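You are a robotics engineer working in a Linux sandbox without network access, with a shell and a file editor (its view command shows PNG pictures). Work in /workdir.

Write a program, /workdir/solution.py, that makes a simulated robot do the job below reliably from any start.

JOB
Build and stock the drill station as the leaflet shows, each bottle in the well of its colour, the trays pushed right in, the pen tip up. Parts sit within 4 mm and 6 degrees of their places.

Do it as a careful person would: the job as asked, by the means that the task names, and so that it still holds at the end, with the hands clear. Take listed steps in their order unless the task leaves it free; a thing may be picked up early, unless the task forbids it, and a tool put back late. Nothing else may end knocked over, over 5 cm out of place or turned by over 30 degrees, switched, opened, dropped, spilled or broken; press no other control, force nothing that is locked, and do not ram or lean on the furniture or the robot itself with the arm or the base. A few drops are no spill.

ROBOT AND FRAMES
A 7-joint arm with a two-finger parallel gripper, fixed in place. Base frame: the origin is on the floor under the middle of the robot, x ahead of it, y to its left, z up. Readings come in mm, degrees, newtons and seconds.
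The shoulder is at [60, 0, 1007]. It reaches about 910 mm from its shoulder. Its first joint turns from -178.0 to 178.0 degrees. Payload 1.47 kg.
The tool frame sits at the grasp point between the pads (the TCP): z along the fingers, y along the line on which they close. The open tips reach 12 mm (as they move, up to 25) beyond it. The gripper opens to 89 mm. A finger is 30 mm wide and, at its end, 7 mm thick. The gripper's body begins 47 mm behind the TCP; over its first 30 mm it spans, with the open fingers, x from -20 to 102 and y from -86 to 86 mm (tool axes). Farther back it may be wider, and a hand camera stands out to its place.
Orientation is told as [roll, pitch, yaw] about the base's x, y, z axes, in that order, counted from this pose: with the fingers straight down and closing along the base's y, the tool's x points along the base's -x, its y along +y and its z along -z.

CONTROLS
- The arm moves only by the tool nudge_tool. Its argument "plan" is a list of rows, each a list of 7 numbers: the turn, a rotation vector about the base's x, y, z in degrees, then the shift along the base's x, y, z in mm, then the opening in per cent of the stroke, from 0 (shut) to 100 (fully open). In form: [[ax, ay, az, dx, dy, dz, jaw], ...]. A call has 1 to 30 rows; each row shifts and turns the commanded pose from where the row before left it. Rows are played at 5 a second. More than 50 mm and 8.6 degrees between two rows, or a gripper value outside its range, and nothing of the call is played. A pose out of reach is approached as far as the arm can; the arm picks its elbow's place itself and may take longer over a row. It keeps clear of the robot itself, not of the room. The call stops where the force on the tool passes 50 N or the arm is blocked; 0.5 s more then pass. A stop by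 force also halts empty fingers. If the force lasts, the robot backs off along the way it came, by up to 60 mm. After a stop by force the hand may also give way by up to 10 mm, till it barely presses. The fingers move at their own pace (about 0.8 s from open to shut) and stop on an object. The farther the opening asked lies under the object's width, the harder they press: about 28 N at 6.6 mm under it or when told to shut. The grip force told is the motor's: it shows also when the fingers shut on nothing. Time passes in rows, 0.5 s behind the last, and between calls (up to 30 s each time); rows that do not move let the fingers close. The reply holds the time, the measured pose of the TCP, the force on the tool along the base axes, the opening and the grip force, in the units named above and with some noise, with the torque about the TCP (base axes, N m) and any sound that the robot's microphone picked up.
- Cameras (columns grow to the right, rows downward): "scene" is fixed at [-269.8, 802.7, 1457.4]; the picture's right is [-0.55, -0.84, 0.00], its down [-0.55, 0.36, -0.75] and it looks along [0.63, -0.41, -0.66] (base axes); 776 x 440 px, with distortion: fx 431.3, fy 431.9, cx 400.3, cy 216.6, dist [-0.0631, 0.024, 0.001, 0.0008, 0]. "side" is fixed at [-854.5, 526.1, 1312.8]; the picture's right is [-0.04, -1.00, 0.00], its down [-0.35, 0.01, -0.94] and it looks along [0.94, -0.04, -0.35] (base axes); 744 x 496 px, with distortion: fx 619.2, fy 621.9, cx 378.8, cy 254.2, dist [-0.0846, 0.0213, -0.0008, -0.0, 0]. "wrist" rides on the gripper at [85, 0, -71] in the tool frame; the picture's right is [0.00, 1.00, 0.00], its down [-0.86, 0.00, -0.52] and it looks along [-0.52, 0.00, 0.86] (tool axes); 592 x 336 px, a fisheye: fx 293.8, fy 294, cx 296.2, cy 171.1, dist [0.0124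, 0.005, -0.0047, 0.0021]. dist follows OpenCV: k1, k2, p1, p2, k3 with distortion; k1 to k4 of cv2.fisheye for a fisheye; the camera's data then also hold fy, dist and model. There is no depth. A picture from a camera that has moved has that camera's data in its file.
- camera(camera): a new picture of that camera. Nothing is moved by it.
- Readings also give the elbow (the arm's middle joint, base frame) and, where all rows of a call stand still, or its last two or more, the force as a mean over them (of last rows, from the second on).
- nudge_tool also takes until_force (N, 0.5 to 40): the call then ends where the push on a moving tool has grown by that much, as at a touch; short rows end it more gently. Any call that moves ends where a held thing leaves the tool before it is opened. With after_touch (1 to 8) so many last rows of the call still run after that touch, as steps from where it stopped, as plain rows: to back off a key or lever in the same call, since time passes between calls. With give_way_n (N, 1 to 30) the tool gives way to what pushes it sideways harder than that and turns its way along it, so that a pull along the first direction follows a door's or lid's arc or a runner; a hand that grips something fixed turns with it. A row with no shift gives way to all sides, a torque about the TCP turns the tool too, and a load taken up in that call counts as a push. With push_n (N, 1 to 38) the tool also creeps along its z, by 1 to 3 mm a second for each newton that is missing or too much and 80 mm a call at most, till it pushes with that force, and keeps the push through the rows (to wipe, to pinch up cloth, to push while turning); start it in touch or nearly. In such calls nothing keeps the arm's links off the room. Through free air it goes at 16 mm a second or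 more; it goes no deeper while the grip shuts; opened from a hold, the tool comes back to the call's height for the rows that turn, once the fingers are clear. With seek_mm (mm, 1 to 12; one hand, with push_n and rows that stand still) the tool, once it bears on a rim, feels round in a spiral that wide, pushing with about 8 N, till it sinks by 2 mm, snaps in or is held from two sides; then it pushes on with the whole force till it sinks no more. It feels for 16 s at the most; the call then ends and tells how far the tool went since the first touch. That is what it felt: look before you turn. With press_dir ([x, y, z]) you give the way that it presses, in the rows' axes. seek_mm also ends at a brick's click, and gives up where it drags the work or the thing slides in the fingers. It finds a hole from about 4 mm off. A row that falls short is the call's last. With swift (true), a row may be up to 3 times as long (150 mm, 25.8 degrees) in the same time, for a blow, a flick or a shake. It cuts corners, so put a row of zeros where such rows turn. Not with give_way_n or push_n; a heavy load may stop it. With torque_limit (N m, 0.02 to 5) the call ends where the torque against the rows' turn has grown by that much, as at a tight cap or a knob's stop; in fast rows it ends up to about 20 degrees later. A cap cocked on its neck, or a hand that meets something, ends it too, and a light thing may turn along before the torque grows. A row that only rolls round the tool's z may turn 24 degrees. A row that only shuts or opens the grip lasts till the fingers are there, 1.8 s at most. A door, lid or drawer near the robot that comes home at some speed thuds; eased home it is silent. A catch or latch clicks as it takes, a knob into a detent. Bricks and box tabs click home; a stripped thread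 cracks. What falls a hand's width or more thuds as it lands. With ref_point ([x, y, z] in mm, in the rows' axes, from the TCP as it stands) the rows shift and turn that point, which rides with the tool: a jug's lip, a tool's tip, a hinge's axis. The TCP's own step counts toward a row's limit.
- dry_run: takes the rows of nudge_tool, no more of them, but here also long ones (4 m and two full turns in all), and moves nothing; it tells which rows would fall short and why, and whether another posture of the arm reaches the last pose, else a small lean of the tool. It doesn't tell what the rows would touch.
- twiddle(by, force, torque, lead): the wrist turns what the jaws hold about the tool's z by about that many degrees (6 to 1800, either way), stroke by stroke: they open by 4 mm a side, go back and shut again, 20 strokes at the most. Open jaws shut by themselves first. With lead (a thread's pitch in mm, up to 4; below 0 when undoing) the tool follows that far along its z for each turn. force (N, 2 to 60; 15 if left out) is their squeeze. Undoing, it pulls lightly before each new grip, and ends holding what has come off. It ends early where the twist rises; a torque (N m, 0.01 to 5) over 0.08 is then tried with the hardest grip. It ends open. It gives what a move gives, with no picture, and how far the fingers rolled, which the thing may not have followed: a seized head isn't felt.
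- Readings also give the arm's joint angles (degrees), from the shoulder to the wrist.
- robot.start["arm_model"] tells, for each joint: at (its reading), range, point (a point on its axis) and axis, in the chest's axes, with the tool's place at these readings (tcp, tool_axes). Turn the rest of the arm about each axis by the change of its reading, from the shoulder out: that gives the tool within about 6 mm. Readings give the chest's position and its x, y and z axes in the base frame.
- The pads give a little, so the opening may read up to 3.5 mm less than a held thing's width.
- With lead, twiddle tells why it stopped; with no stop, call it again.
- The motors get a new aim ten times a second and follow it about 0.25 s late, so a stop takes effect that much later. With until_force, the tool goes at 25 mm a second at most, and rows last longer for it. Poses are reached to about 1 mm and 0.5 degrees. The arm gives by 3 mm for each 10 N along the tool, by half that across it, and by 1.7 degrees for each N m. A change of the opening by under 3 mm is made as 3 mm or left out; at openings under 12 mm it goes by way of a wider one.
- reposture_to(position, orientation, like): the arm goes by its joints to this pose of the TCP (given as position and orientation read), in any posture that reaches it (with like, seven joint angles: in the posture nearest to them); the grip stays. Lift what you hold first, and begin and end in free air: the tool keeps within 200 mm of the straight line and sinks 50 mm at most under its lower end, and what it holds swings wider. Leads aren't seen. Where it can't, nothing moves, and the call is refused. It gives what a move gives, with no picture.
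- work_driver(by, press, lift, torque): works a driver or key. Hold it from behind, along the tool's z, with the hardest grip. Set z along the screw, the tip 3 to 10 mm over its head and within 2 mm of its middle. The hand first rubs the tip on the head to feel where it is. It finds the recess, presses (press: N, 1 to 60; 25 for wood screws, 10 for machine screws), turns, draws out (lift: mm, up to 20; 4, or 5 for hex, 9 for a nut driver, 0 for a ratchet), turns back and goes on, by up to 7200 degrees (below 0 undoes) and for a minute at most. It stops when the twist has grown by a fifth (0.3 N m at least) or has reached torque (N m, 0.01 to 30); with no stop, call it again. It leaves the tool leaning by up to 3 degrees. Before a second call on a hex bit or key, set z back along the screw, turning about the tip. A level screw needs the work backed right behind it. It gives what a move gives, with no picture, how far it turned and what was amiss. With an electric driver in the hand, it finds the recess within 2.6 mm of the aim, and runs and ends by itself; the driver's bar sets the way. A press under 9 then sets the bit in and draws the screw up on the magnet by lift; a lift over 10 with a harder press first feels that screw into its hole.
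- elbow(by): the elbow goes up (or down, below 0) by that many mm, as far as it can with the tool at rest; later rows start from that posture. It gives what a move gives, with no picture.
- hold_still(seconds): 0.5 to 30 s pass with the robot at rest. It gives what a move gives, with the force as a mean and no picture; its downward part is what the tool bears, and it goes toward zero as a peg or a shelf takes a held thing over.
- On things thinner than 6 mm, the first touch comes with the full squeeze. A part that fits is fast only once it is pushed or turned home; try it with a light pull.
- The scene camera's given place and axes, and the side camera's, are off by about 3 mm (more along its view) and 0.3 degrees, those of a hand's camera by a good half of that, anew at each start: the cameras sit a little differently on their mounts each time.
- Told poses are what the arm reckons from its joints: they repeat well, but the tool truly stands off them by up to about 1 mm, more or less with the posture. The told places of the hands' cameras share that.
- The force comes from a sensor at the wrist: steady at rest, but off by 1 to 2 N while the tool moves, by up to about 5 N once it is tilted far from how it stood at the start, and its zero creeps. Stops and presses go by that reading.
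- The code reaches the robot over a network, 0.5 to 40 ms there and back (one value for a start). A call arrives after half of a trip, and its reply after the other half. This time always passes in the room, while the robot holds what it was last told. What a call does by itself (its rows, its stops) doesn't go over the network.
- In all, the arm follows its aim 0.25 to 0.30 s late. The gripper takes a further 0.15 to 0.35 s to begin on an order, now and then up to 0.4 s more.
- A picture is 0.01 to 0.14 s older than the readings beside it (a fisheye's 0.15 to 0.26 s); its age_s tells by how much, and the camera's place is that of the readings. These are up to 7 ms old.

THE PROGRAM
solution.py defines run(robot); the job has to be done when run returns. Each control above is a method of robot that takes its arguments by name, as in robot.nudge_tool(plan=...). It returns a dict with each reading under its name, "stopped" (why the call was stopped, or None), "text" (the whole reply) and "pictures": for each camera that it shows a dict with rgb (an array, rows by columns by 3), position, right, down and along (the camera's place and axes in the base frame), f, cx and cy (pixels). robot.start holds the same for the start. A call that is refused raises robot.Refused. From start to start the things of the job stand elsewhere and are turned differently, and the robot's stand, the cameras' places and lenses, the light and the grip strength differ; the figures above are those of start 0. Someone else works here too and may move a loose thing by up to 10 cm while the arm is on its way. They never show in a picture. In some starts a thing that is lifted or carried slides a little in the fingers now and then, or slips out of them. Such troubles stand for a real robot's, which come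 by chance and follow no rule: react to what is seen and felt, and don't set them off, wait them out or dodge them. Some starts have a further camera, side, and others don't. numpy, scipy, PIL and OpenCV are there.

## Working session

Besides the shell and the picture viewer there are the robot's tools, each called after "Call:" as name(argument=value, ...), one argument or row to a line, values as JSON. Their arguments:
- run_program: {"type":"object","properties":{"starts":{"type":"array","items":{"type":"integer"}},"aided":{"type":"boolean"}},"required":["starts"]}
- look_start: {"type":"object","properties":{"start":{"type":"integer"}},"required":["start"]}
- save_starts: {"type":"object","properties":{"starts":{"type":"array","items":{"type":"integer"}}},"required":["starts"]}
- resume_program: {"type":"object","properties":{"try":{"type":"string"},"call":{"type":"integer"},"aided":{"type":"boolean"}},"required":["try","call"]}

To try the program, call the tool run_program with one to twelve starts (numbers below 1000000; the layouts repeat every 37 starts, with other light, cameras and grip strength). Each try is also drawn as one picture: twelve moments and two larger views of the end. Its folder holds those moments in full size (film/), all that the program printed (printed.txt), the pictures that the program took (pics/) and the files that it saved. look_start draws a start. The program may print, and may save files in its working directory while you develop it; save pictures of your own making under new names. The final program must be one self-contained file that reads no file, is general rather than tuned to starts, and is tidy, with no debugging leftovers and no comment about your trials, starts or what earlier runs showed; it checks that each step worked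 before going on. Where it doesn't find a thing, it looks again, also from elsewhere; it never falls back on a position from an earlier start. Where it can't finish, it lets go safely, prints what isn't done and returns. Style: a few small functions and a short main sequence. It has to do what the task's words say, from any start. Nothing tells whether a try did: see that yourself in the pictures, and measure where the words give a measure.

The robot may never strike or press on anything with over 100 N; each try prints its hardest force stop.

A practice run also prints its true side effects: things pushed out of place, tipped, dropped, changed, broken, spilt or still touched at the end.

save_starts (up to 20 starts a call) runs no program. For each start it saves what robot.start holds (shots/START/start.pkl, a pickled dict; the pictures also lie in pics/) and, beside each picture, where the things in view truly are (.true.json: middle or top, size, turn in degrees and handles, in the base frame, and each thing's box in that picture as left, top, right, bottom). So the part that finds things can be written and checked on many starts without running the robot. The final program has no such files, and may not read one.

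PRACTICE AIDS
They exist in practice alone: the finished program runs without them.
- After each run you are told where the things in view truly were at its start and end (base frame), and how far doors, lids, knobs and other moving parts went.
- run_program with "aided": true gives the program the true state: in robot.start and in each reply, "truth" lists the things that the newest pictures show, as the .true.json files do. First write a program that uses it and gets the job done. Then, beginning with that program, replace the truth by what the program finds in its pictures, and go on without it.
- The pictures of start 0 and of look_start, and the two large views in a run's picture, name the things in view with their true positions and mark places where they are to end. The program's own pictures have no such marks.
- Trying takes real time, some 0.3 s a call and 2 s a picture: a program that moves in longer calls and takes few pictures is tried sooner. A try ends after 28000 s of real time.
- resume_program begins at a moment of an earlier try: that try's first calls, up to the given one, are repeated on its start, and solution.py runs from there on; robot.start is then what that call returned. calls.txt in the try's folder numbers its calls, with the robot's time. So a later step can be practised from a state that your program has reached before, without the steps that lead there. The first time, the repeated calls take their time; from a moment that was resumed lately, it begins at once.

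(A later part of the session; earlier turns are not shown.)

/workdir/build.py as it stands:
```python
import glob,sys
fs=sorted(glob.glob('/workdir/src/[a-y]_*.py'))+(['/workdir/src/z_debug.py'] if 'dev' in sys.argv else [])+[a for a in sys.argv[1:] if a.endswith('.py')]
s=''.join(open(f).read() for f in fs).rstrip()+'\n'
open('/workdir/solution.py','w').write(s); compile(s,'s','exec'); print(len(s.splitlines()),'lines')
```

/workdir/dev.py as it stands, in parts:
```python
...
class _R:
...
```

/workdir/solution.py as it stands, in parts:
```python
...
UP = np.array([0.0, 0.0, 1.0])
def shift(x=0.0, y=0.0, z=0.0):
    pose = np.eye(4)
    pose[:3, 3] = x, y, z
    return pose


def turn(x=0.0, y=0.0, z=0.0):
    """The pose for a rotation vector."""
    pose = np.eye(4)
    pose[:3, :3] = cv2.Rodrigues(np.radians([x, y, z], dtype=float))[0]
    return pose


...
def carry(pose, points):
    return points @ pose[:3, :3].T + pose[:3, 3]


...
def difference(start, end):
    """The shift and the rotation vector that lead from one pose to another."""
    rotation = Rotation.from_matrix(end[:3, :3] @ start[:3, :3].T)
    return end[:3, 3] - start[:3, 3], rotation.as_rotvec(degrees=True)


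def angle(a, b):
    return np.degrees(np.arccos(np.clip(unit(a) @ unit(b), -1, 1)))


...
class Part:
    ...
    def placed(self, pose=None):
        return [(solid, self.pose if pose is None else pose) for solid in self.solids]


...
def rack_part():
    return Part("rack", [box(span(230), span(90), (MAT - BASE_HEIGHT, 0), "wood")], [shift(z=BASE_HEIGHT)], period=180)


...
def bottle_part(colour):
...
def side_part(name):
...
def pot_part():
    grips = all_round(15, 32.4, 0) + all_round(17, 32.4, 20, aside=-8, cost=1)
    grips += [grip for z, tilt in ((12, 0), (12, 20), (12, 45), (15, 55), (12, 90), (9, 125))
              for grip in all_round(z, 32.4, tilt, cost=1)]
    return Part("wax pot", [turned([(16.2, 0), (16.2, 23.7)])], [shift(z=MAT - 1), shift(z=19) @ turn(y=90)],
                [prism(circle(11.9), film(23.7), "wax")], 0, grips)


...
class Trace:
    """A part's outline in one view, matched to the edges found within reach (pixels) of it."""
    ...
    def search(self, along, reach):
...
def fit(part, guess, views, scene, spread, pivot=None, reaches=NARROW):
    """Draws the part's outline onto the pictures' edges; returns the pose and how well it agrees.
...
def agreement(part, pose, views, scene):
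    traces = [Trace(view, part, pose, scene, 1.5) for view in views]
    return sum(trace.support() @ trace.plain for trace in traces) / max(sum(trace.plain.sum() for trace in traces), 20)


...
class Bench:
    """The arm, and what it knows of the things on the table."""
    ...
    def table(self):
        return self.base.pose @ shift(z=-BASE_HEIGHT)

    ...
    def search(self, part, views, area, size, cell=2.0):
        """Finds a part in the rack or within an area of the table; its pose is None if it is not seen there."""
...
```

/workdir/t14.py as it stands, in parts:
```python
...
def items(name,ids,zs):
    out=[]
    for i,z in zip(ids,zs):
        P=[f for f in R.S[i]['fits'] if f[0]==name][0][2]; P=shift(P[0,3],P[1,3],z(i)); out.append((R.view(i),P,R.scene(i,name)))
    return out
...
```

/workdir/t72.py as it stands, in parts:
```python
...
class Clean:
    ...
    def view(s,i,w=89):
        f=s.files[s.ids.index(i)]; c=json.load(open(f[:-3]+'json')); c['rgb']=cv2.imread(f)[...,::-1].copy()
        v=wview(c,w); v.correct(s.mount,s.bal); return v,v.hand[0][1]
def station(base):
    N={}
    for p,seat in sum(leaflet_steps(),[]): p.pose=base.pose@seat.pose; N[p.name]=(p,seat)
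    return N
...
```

View /workdir/e1.png

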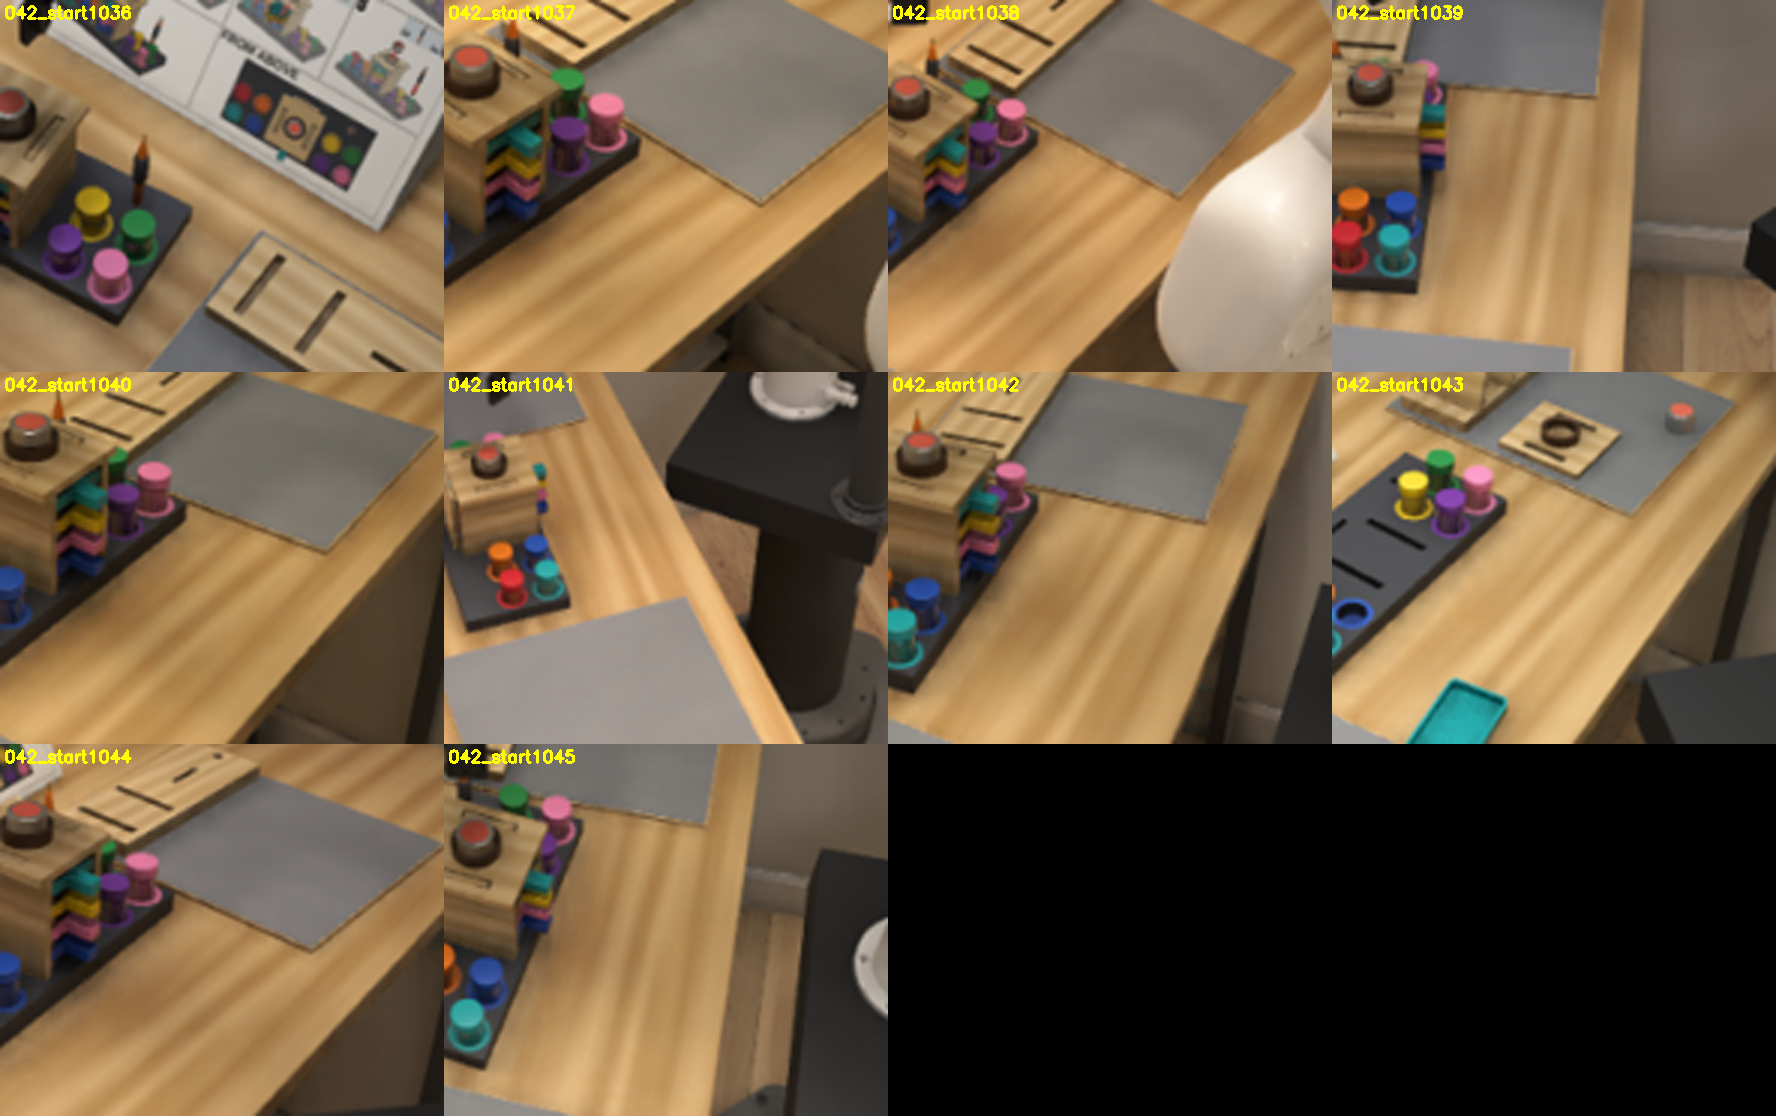

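View /workdir/runs/042_start1043/film.png

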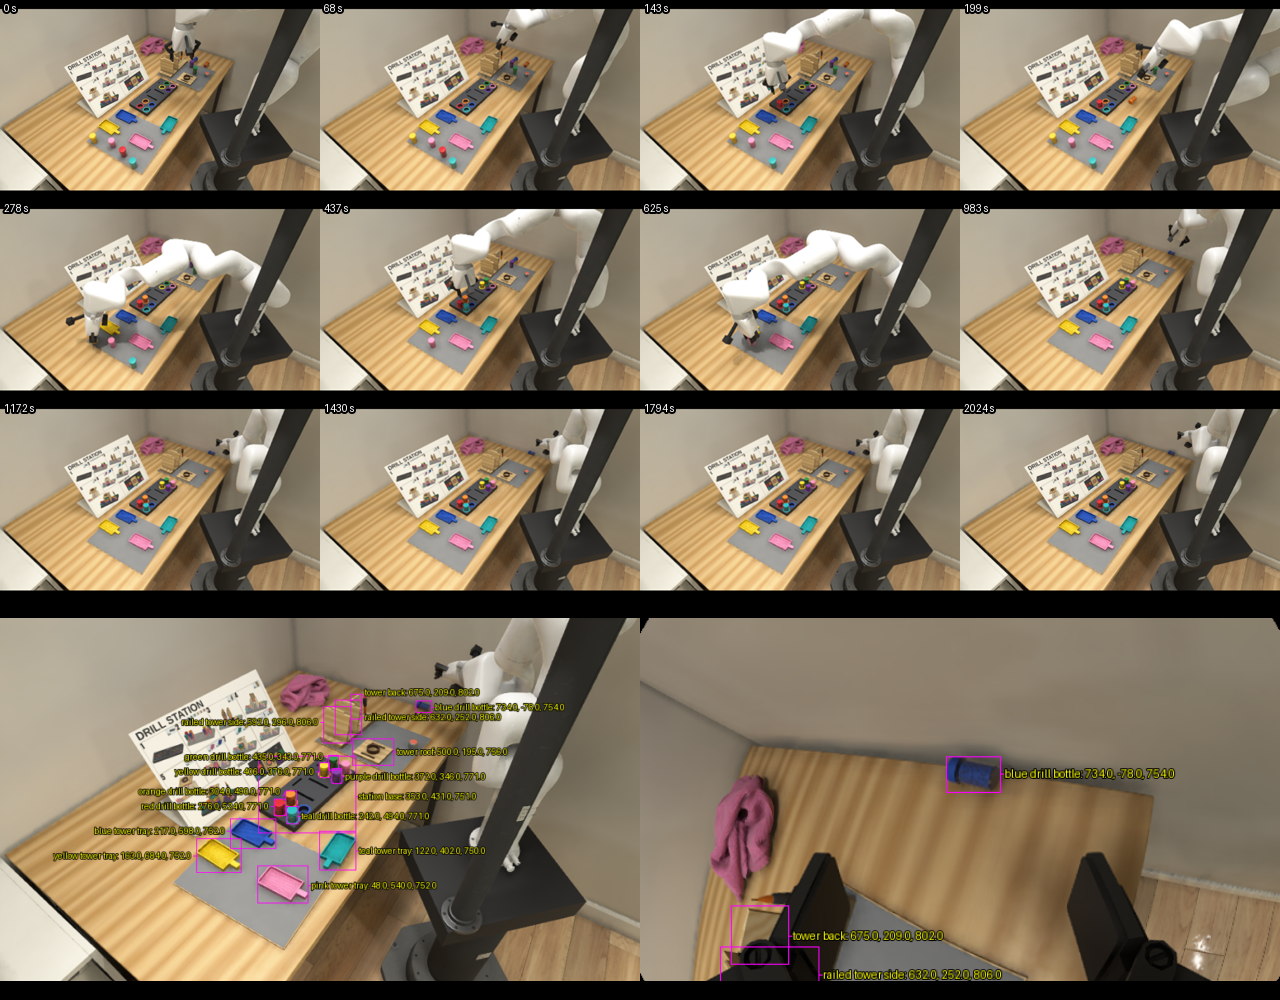

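```bash
cd /workdir && cp a.png e2.png; cat strip.py; python build.py dev >/dev/null; cat > t98.py <<'E'
from t72 import *
C=Clean('042_start1039',(436,483,-43)); N=station(C.base); p,seat=N['pink bottle']; scene=C.base.placed()+[x for m,(q,_) in N.items() if q is not p for x in q.placed()]
n=0
for k,i in enumerate(C.ids[::-1][:45]):
    v,T=C.view(i,44)
    if Trace(v,p,p.pose,scene,1).plain.sum()<15: continue
    P,sc=fit(p,p.pose,[v],scene,(3,3,2,2,2,3)); o,r=difference(p.pose@shift(*p.middle),P@shift(*p.middle))
    print('pic -%d'%(k+1),'off %.1f tilt %.1f sc %.2f'%(norm(o),angle(P[:3,2],UP),sc)); n+=1
    if n>6: break
C=Clean('042_start1043',(353,431,-49)); rack=rack_part(); B=C.base.pose
old=shift(610.5,250.5,762)@turn(z=-45); new=shift(652,233,762)@turn(z=-48.5)
calls=[l.split() for l in open(C.d+'/calls.txt') if 'camera' in l]
side=side_part('s'); A=shift(547,314,762)@turn(z=-45); Z=shift(592,296,762)@turn(z=-48)
for i,c in zip([i for i in C.ids if i>0],calls):
    v,T=C.view(i,60)
    if Trace(v,rack,old,[],1).plain.sum()>40:
        a,b=(fit(rack,G,[v],[],(4,4,1,.1,.1,2))[1] for G in (old,new)); print(i,c[0],c[1],'old %.2f new %.2f'%(a,b),'tool',(inv(B)@T)[:3,3].round(0))
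    if float(c[1])>1150: break
E
timeout 200 python t98.py; python build.py; cmp solution.py solution_042.py && echo same
```

```text
import glob,json,numpy as np,cv2,sys
d='runs/'+sys.argv[1]; t0,t1=float(sys.argv[2]),float(sys.argv[3]); W=int(sys.argv[4]); n=1776//W
calls=[l.split() for l in open(d+'/calls.txt')]
cams=[(int(c[0]),float(c[1])) for c in calls if c[-1]=='camera']
fs=sorted(glob.glob(d+'/pics/*_wrist.png'),key=lambda f:int(f.split('/')[-1].split('_')[0]))[1:]
sel=[(f,c) for f,c in zip(fs,cams) if t0<c[1]<t1]; ims=[]
for f,c in sel:
    im=cv2.resize(cv2.imread(f),(W,W*336//592),interpolation=cv2.INTER_AREA); cv2.putText(im,'%s c%d %ds'%(f.split('/')[-1].split('_')[0],c[0],c[1]),(2,im.shape[0]-6),0,.4,(0,255,255),1); ims.append(im)
while len(ims)%n: ims.append(ims[0]*0)
cv2.imwrite(sys.argv[5],np.vstack([np.hstack(ims[i:i+n]) for i in range(0,len(ims),n)])); print(len(sel))
pic -1 off 0.2 tilt 0.1 sc 0.47
pic -3 off 0.7 tilt 0.1 sc 0.08
pic -6 off 0.8 tilt 0.1 sc 0.08
pic -7 off 0.8 tilt 0.1 sc 0.05
pic -8 off 1.2 tilt 0.2 sc 0.12
pic -11 off 1.0 tilt 0.3 sc 0.92
pic -13 off 1.3 tilt 0.3 sc 0.95
4 3 7.6 old 0.50 new 0.29 tool [ 22. -34. 231.]
7 6 10.8 old 0.74 new 0.36 tool [-20.  -1. 174.]
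14 12 18.9 old 0.60 new 0.29 tool [  2.  17. 165.]
27 23 30.3 old 0.70 new 0.23 tool [310.  -8. 280.]
31 27 33.7 old 0.60 new 0.20 tool [417. -60. 220.]
35 30 36.2 old 0.81 new 0.23 tool [262.  -1. 206.]
66 55 95.6 old 0.82 new 0.14 tool [-121.    2.  128.]
71 59 100.5 old 0.85 new 0.16 tool [-121.    1.   67.]
80 67 112.4 old 0.80 new 0.18 tool [-121.    1.  127.]
86 72 148.8 old 0.45 new 0.08 tool [481. -91.  94.]
91 76 153.7 old 0.34 new 0.08 tool [481. -92.  42.]
127 108 196.2 old 0.54 new 0.27 tool [  -4. -103.  180.]
131 111 199.2 old 0.79 new 0.07 tool [  53. -161.  195.]
140 119 212.8 old 0.65 new 0.40 tool [   6. -108.   93.]
144 123 217.7 old 0.38 new 0.20 tool [   5. -108.   41.]
216 189 298.4 old 0.32 new 0.12 tool [ 75.  -4. 127.]
220 193 303.0 old 0.19 new 0.16 tool [74. -5. 68.]
229 201 315.6 old 0.33 new 0.14 tool [ 74.  -5. 125.]
252 223 341.2 old 0.09 new 0.05 tool [122.   3. 127.]
257 227 345.9 old 0.11 new 0.16 tool [121.   2.  68.]
265 235 357.8 old 0.35 new 0.16 tool [121.   2. 127.]
311 278 407.3 old 0.72 new 0.00 tool [-121.  -43.  130.]
319 285 444.0 old 0.27 new 0.03 tool [483.   3.  93.]
324 290 449.7 old 0.33 new 0.10 tool [483.   3.  42.]
330 296 457.0 old 0.88 new 0.04 tool [434.   9. 181.]
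334 299 460.2 old 0.59 new 0.12 tool [394. -65. 179.]
337 302 463.1 old 0.72 new 0.08 tool [463. -50. 177.]
367 330 527.0 old 0.83 new 0.10 tool [ 455. -119.  177.]
371 334 530.4 old 0.73 new 0.04 tool [ 496. -148.  160.]
376 338 564.4 old 0.61 new 0.17 tool [382. -21. 127.]
381 343 569.8 old 0.50 new 0.16 tool [382. -23.  75.]
398 360 588.1 old 0.46 new 0.16 tool [ 76. -43. 127.]
403 364 593.7 old 0.63 new 0.31 tool [ 76. -42.  66.]
414 375 608.0 old 0.49 new 0.13 tool [ 75. -43. 127.]
445 405 641.3 old 0.46 new 0.18 tool [121. -43. 128.]
449 409 646.8 old 0.43 new 0.16 tool [120. -43.  67.]
459 418 660.3 old 0.43 new 0.27 tool [120. -43. 127.]
1825 lines
same
```

View /workdir/e2.png

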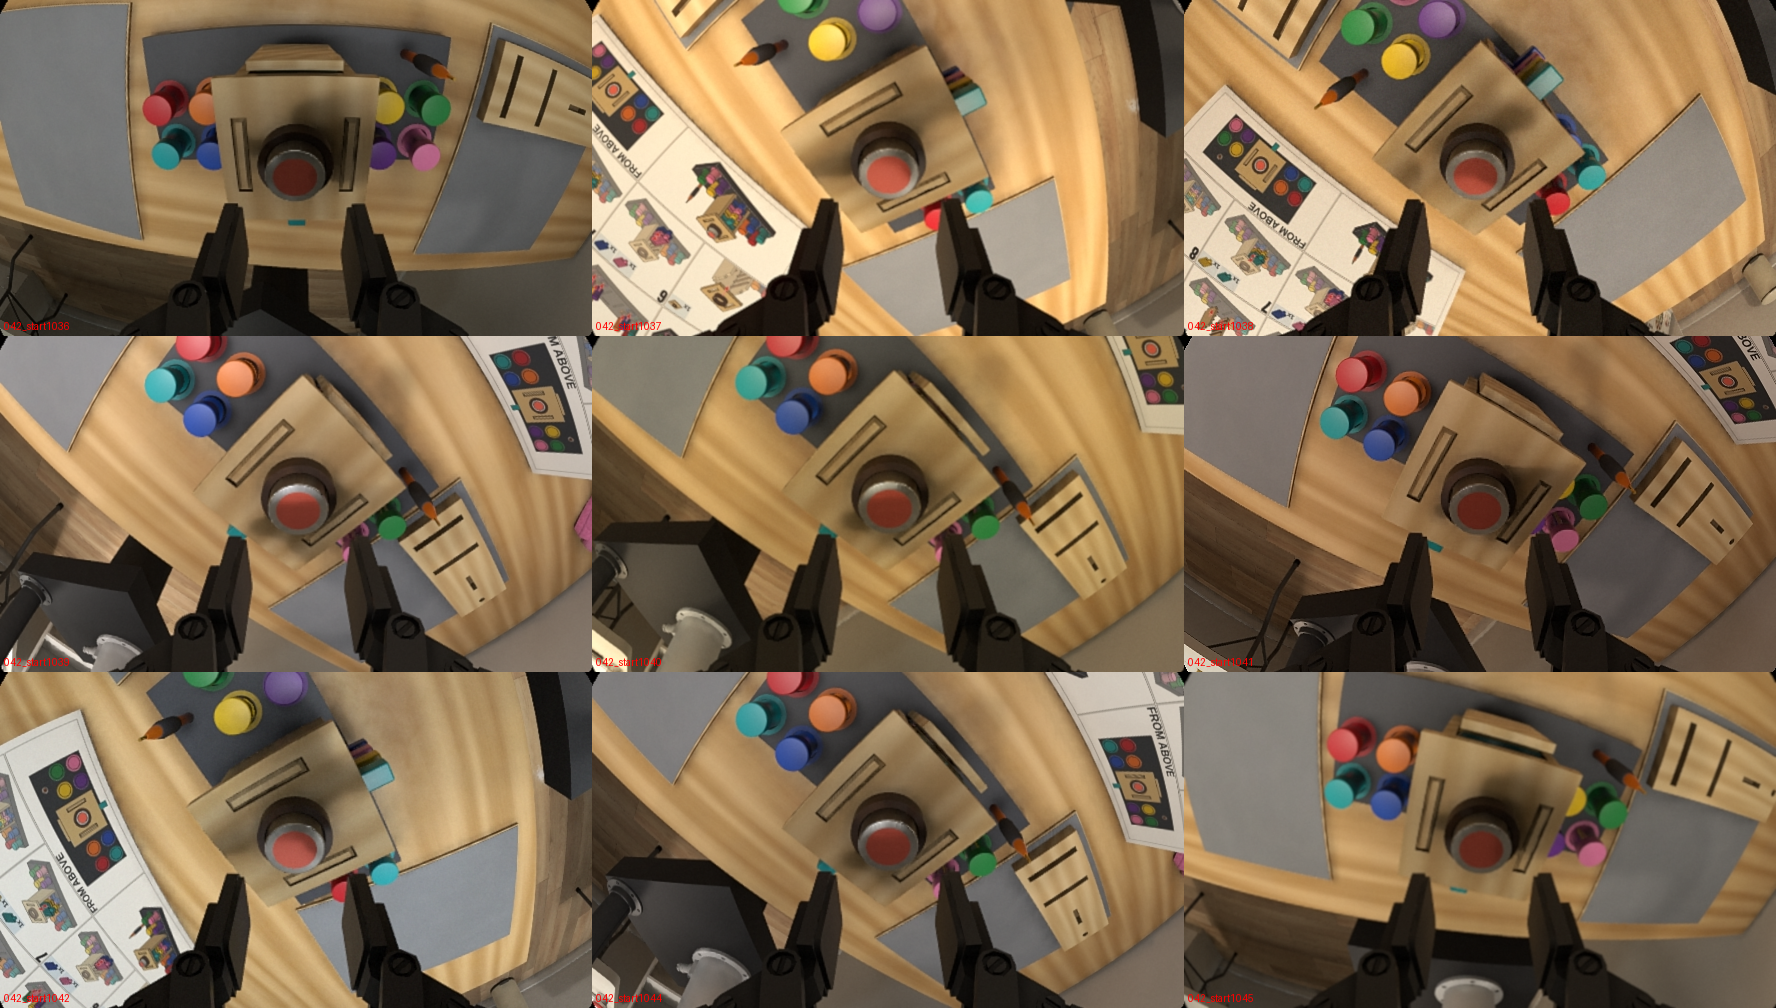

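```bash
cd /workdir && python strip.py 042_start1043 655 1180 444 a.png; awk '$2>655 && $2<1180' runs/042_start1043/calls.txt | awk '{printf "%s:%d%s ", $1,$2,substr($4,1,1)}'; echo; ls runs/042_start1043 runs/042_start1043/film; python - <<'E'
import cv2,glob,numpy as np
F=sorted(glob.glob('/workdir/runs/042_start1043/film/*.png')); print(F)
I=[cv2.imread(f) for f in F]; I=[cv2.resize(i[40:220,330:560],None,fx=2.5,fy=2.5,interpolation=cv2.INTER_CUBIC) for i in (I[6],I[7],I[8])]
cv2.imwrite('/workdir/b.png',np.hstack(I))
E
```

```text
34
413:655n 414:657n 415:658n 416:659n 417:660n 418:660c 419:692r 420:693n 421:694n 422:698n 423:702n 424:702n 425:705n 426:707n 427:709r 428:711n 429:711n 430:711c 431:714r 432:714n 433:714c 434:717r 435:718n 436:718c 437:748n 438:750n 439:752r 440:756r 441:756n 442:756c 443:759r 444:760n 445:761n 446:761c 447:763r 448:763n 449:763c 450:794n 451:796n 452:798r 453:801r 454:802n 455:802c 456:805r 457:806n 458:806c 459:808r 460:808n 461:808c 462:839n 463:841n 464:843r 465:846r 466:847n 467:847c 468:850r 469:851n 470:851c 471:853r 472:853n 473:854n 474:854c 475:885n 476:886n 477:889r 478:892r 479:893n 480:893c 481:896r 482:897n 483:897c 484:899r 485:899n 486:899c 487:930n 488:932n 489:934r 490:937r 491:938n 492:938c 493:941r 494:942n 495:942c 496:944r 497:944n 498:944c 499:975n 500:977n 501:979r 502:983r 503:983n 504:984n 505:984c 506:987r 507:988n 508:988n 509:988c 510:990r 511:991n 512:991c 513:1022n 514:1023n 515:1026r 516:1029r 517:1030n 518:1030c 519:1033r 520:1033n 521:1033c 522:1035r 523:1036n 524:1036c 525:1067n 526:1068n 527:1071r 528:1074r 529:1075n 530:1075c 531:1078r 532:1078n 533:1079c 534:1080r 535:1081n 536:1081c 537:1112n 538:1113n 539:1116r 540:1119r 541:1120n 542:1120c 543:1123r 544:1124n 545:1124c 546:1126r 547:1126n 548:1127n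 549:1127c 550:1158n 551:1159n 552:1162r 553:1165r 554:1166n 555:1166c 556:1169r 557:1169n 558:1169c 559:1171r 560:1172n 561:1172c 
runs/042_start1043:
calls.txt
film
film.png
pics
printed.txt
solution.py

runs/042_start1043/film:
00_0s.png
01_68s.png
02_143s.png
03_199s.png
04_278s.png
05_437s.png
06_625s.png
07_983s.png
08_1172s.png
09_1430s.png
10_1794s.png
11_2024s.png
['/workdir/runs/042_start1043/film/00_0s.png', '/workdir/runs/042_start1043/film/01_68s.png', '/workdir/runs/042_start1043/film/02_143s.png', '/workdir/runs/042_start1043/film/03_199s.png', '/workdir/runs/042_start1043/film/04_278s.png', '/workdir/runs/042_start1043/film/05_437s.png', '/workdir/runs/042_start1043/film/06_625s.png', '/workdir/runs/042_start1043/film/07_983s.png', '/workdir/runs/042_start1043/film/08_1172s.png', '/workdir/runs/042_start1043/film/09_1430s.png', '/workdir/runs/042_start1043/film/10_1794s.png', '/workdir/runs/042_start1043/film/11_2024s.png']
```

View /workdir/a.png

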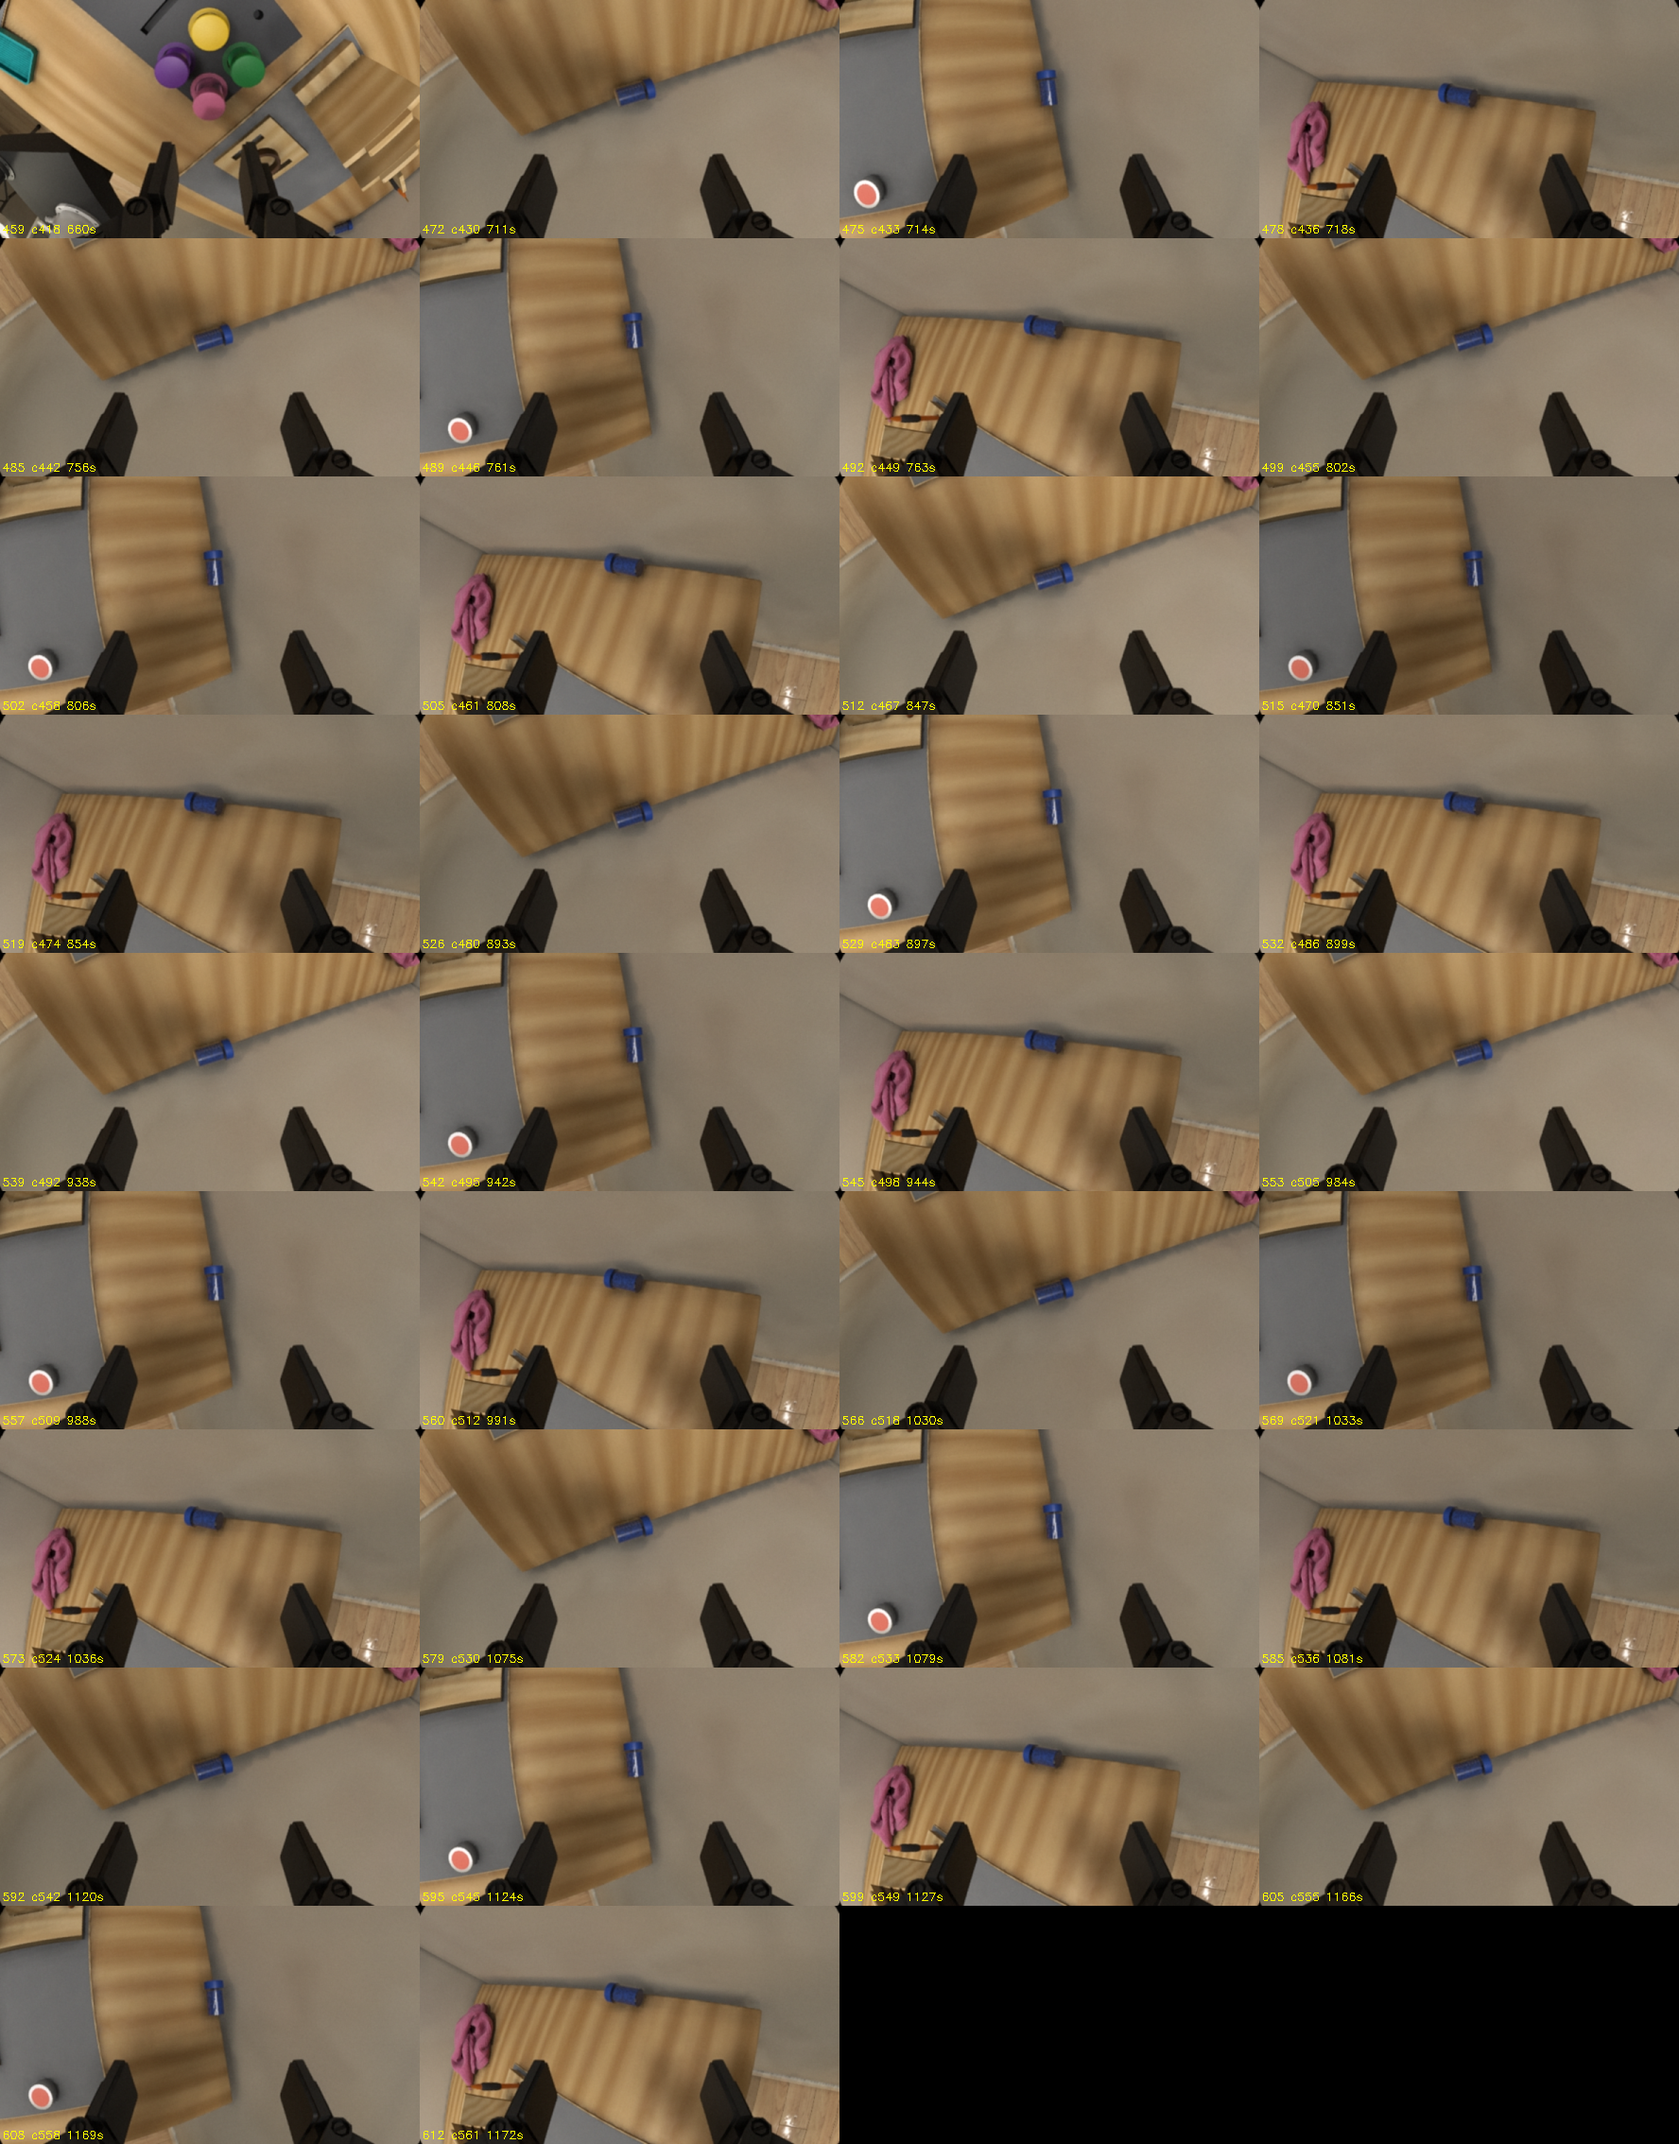

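```bash
cd /workdir && python build.py dev >/dev/null; cat > t99.py <<'E'
from t72 import *
import dev
C=Clean('042_start1043',(353,431,-49)); bench=Bench(dev._R(1043%37)); bench.base.pose=B=C.base.pose
pot=pot_part(); bench.things=[bench.base,pot]
for ids in ((27,31,35),(367,371),(475,),(489,),(608,)):
    V=[C.view(i)[0] for i in ids]; ok=bench.search(pot,V,bench.table@shift(400,-130),(130,110))
    print(ids,ok and (carry(inv(B)@pot.pose,pot.middle).round(0),round(agreement(pot,pot.pose,V,[]),2)))
b=bottle_part('blue'); bench.things=[bench.base,b]
for ids in ((330,334,337),(367,371),(472,475,478)):
    V=[C.view(i)[0] for i in ids]; ok=bench.search(b,V,bench.table@shift(520,-40),(160,150))
    print('bottle',ids,ok and (carry(inv(B)@b.pose,b.middle).round(0),round(agreement(b,b.pose,V,[]),2)))
E
timeout 120 python t99.py; python build.py; cmp solution.py runs/042_start1043/solution.py && echo "final file = tried file"; grep -n "truth\|open(\|pickle\|import " solution.py; grep -nic "trial\|debug\|earlier run" solution.py
```

```text
(27, 31, 35) (array([ 356., -153.,   -4.]), np.float64(0.85))
(367, 371) (array([ 355., -154.,   -4.]), np.float64(0.8))
(475,) (array([ 375., -142.,  -10.]), np.float64(0.9))
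(489,) (array([ 375., -142.,  -10.]), np.float64(0.85))
(608,) (array([ 375., -142.,  -10.]), np.float64(0.86))
bottle (330, 334, 337) (array([543., -49.,  -8.]), np.float64(0.6))
bottle (367, 371) (array([626., -64.,  -8.]), np.float64(0.58))
bottle (472, 475, 478) (array([633., -53.,  -8.]), np.float64(0.55))
1825 lines
final file = tried file
7:from dataclasses import dataclass, field
8:from functools import cached_property, lru_cache
9:from itertools import chain, islice, product
10:from operator import itemgetter
12:import cv2
13:import numpy as np
14:from numpy.linalg import inv, norm
15:from scipy.spatial import ConvexHull
16:from scipy.spatial.transform import Rotation
0
```

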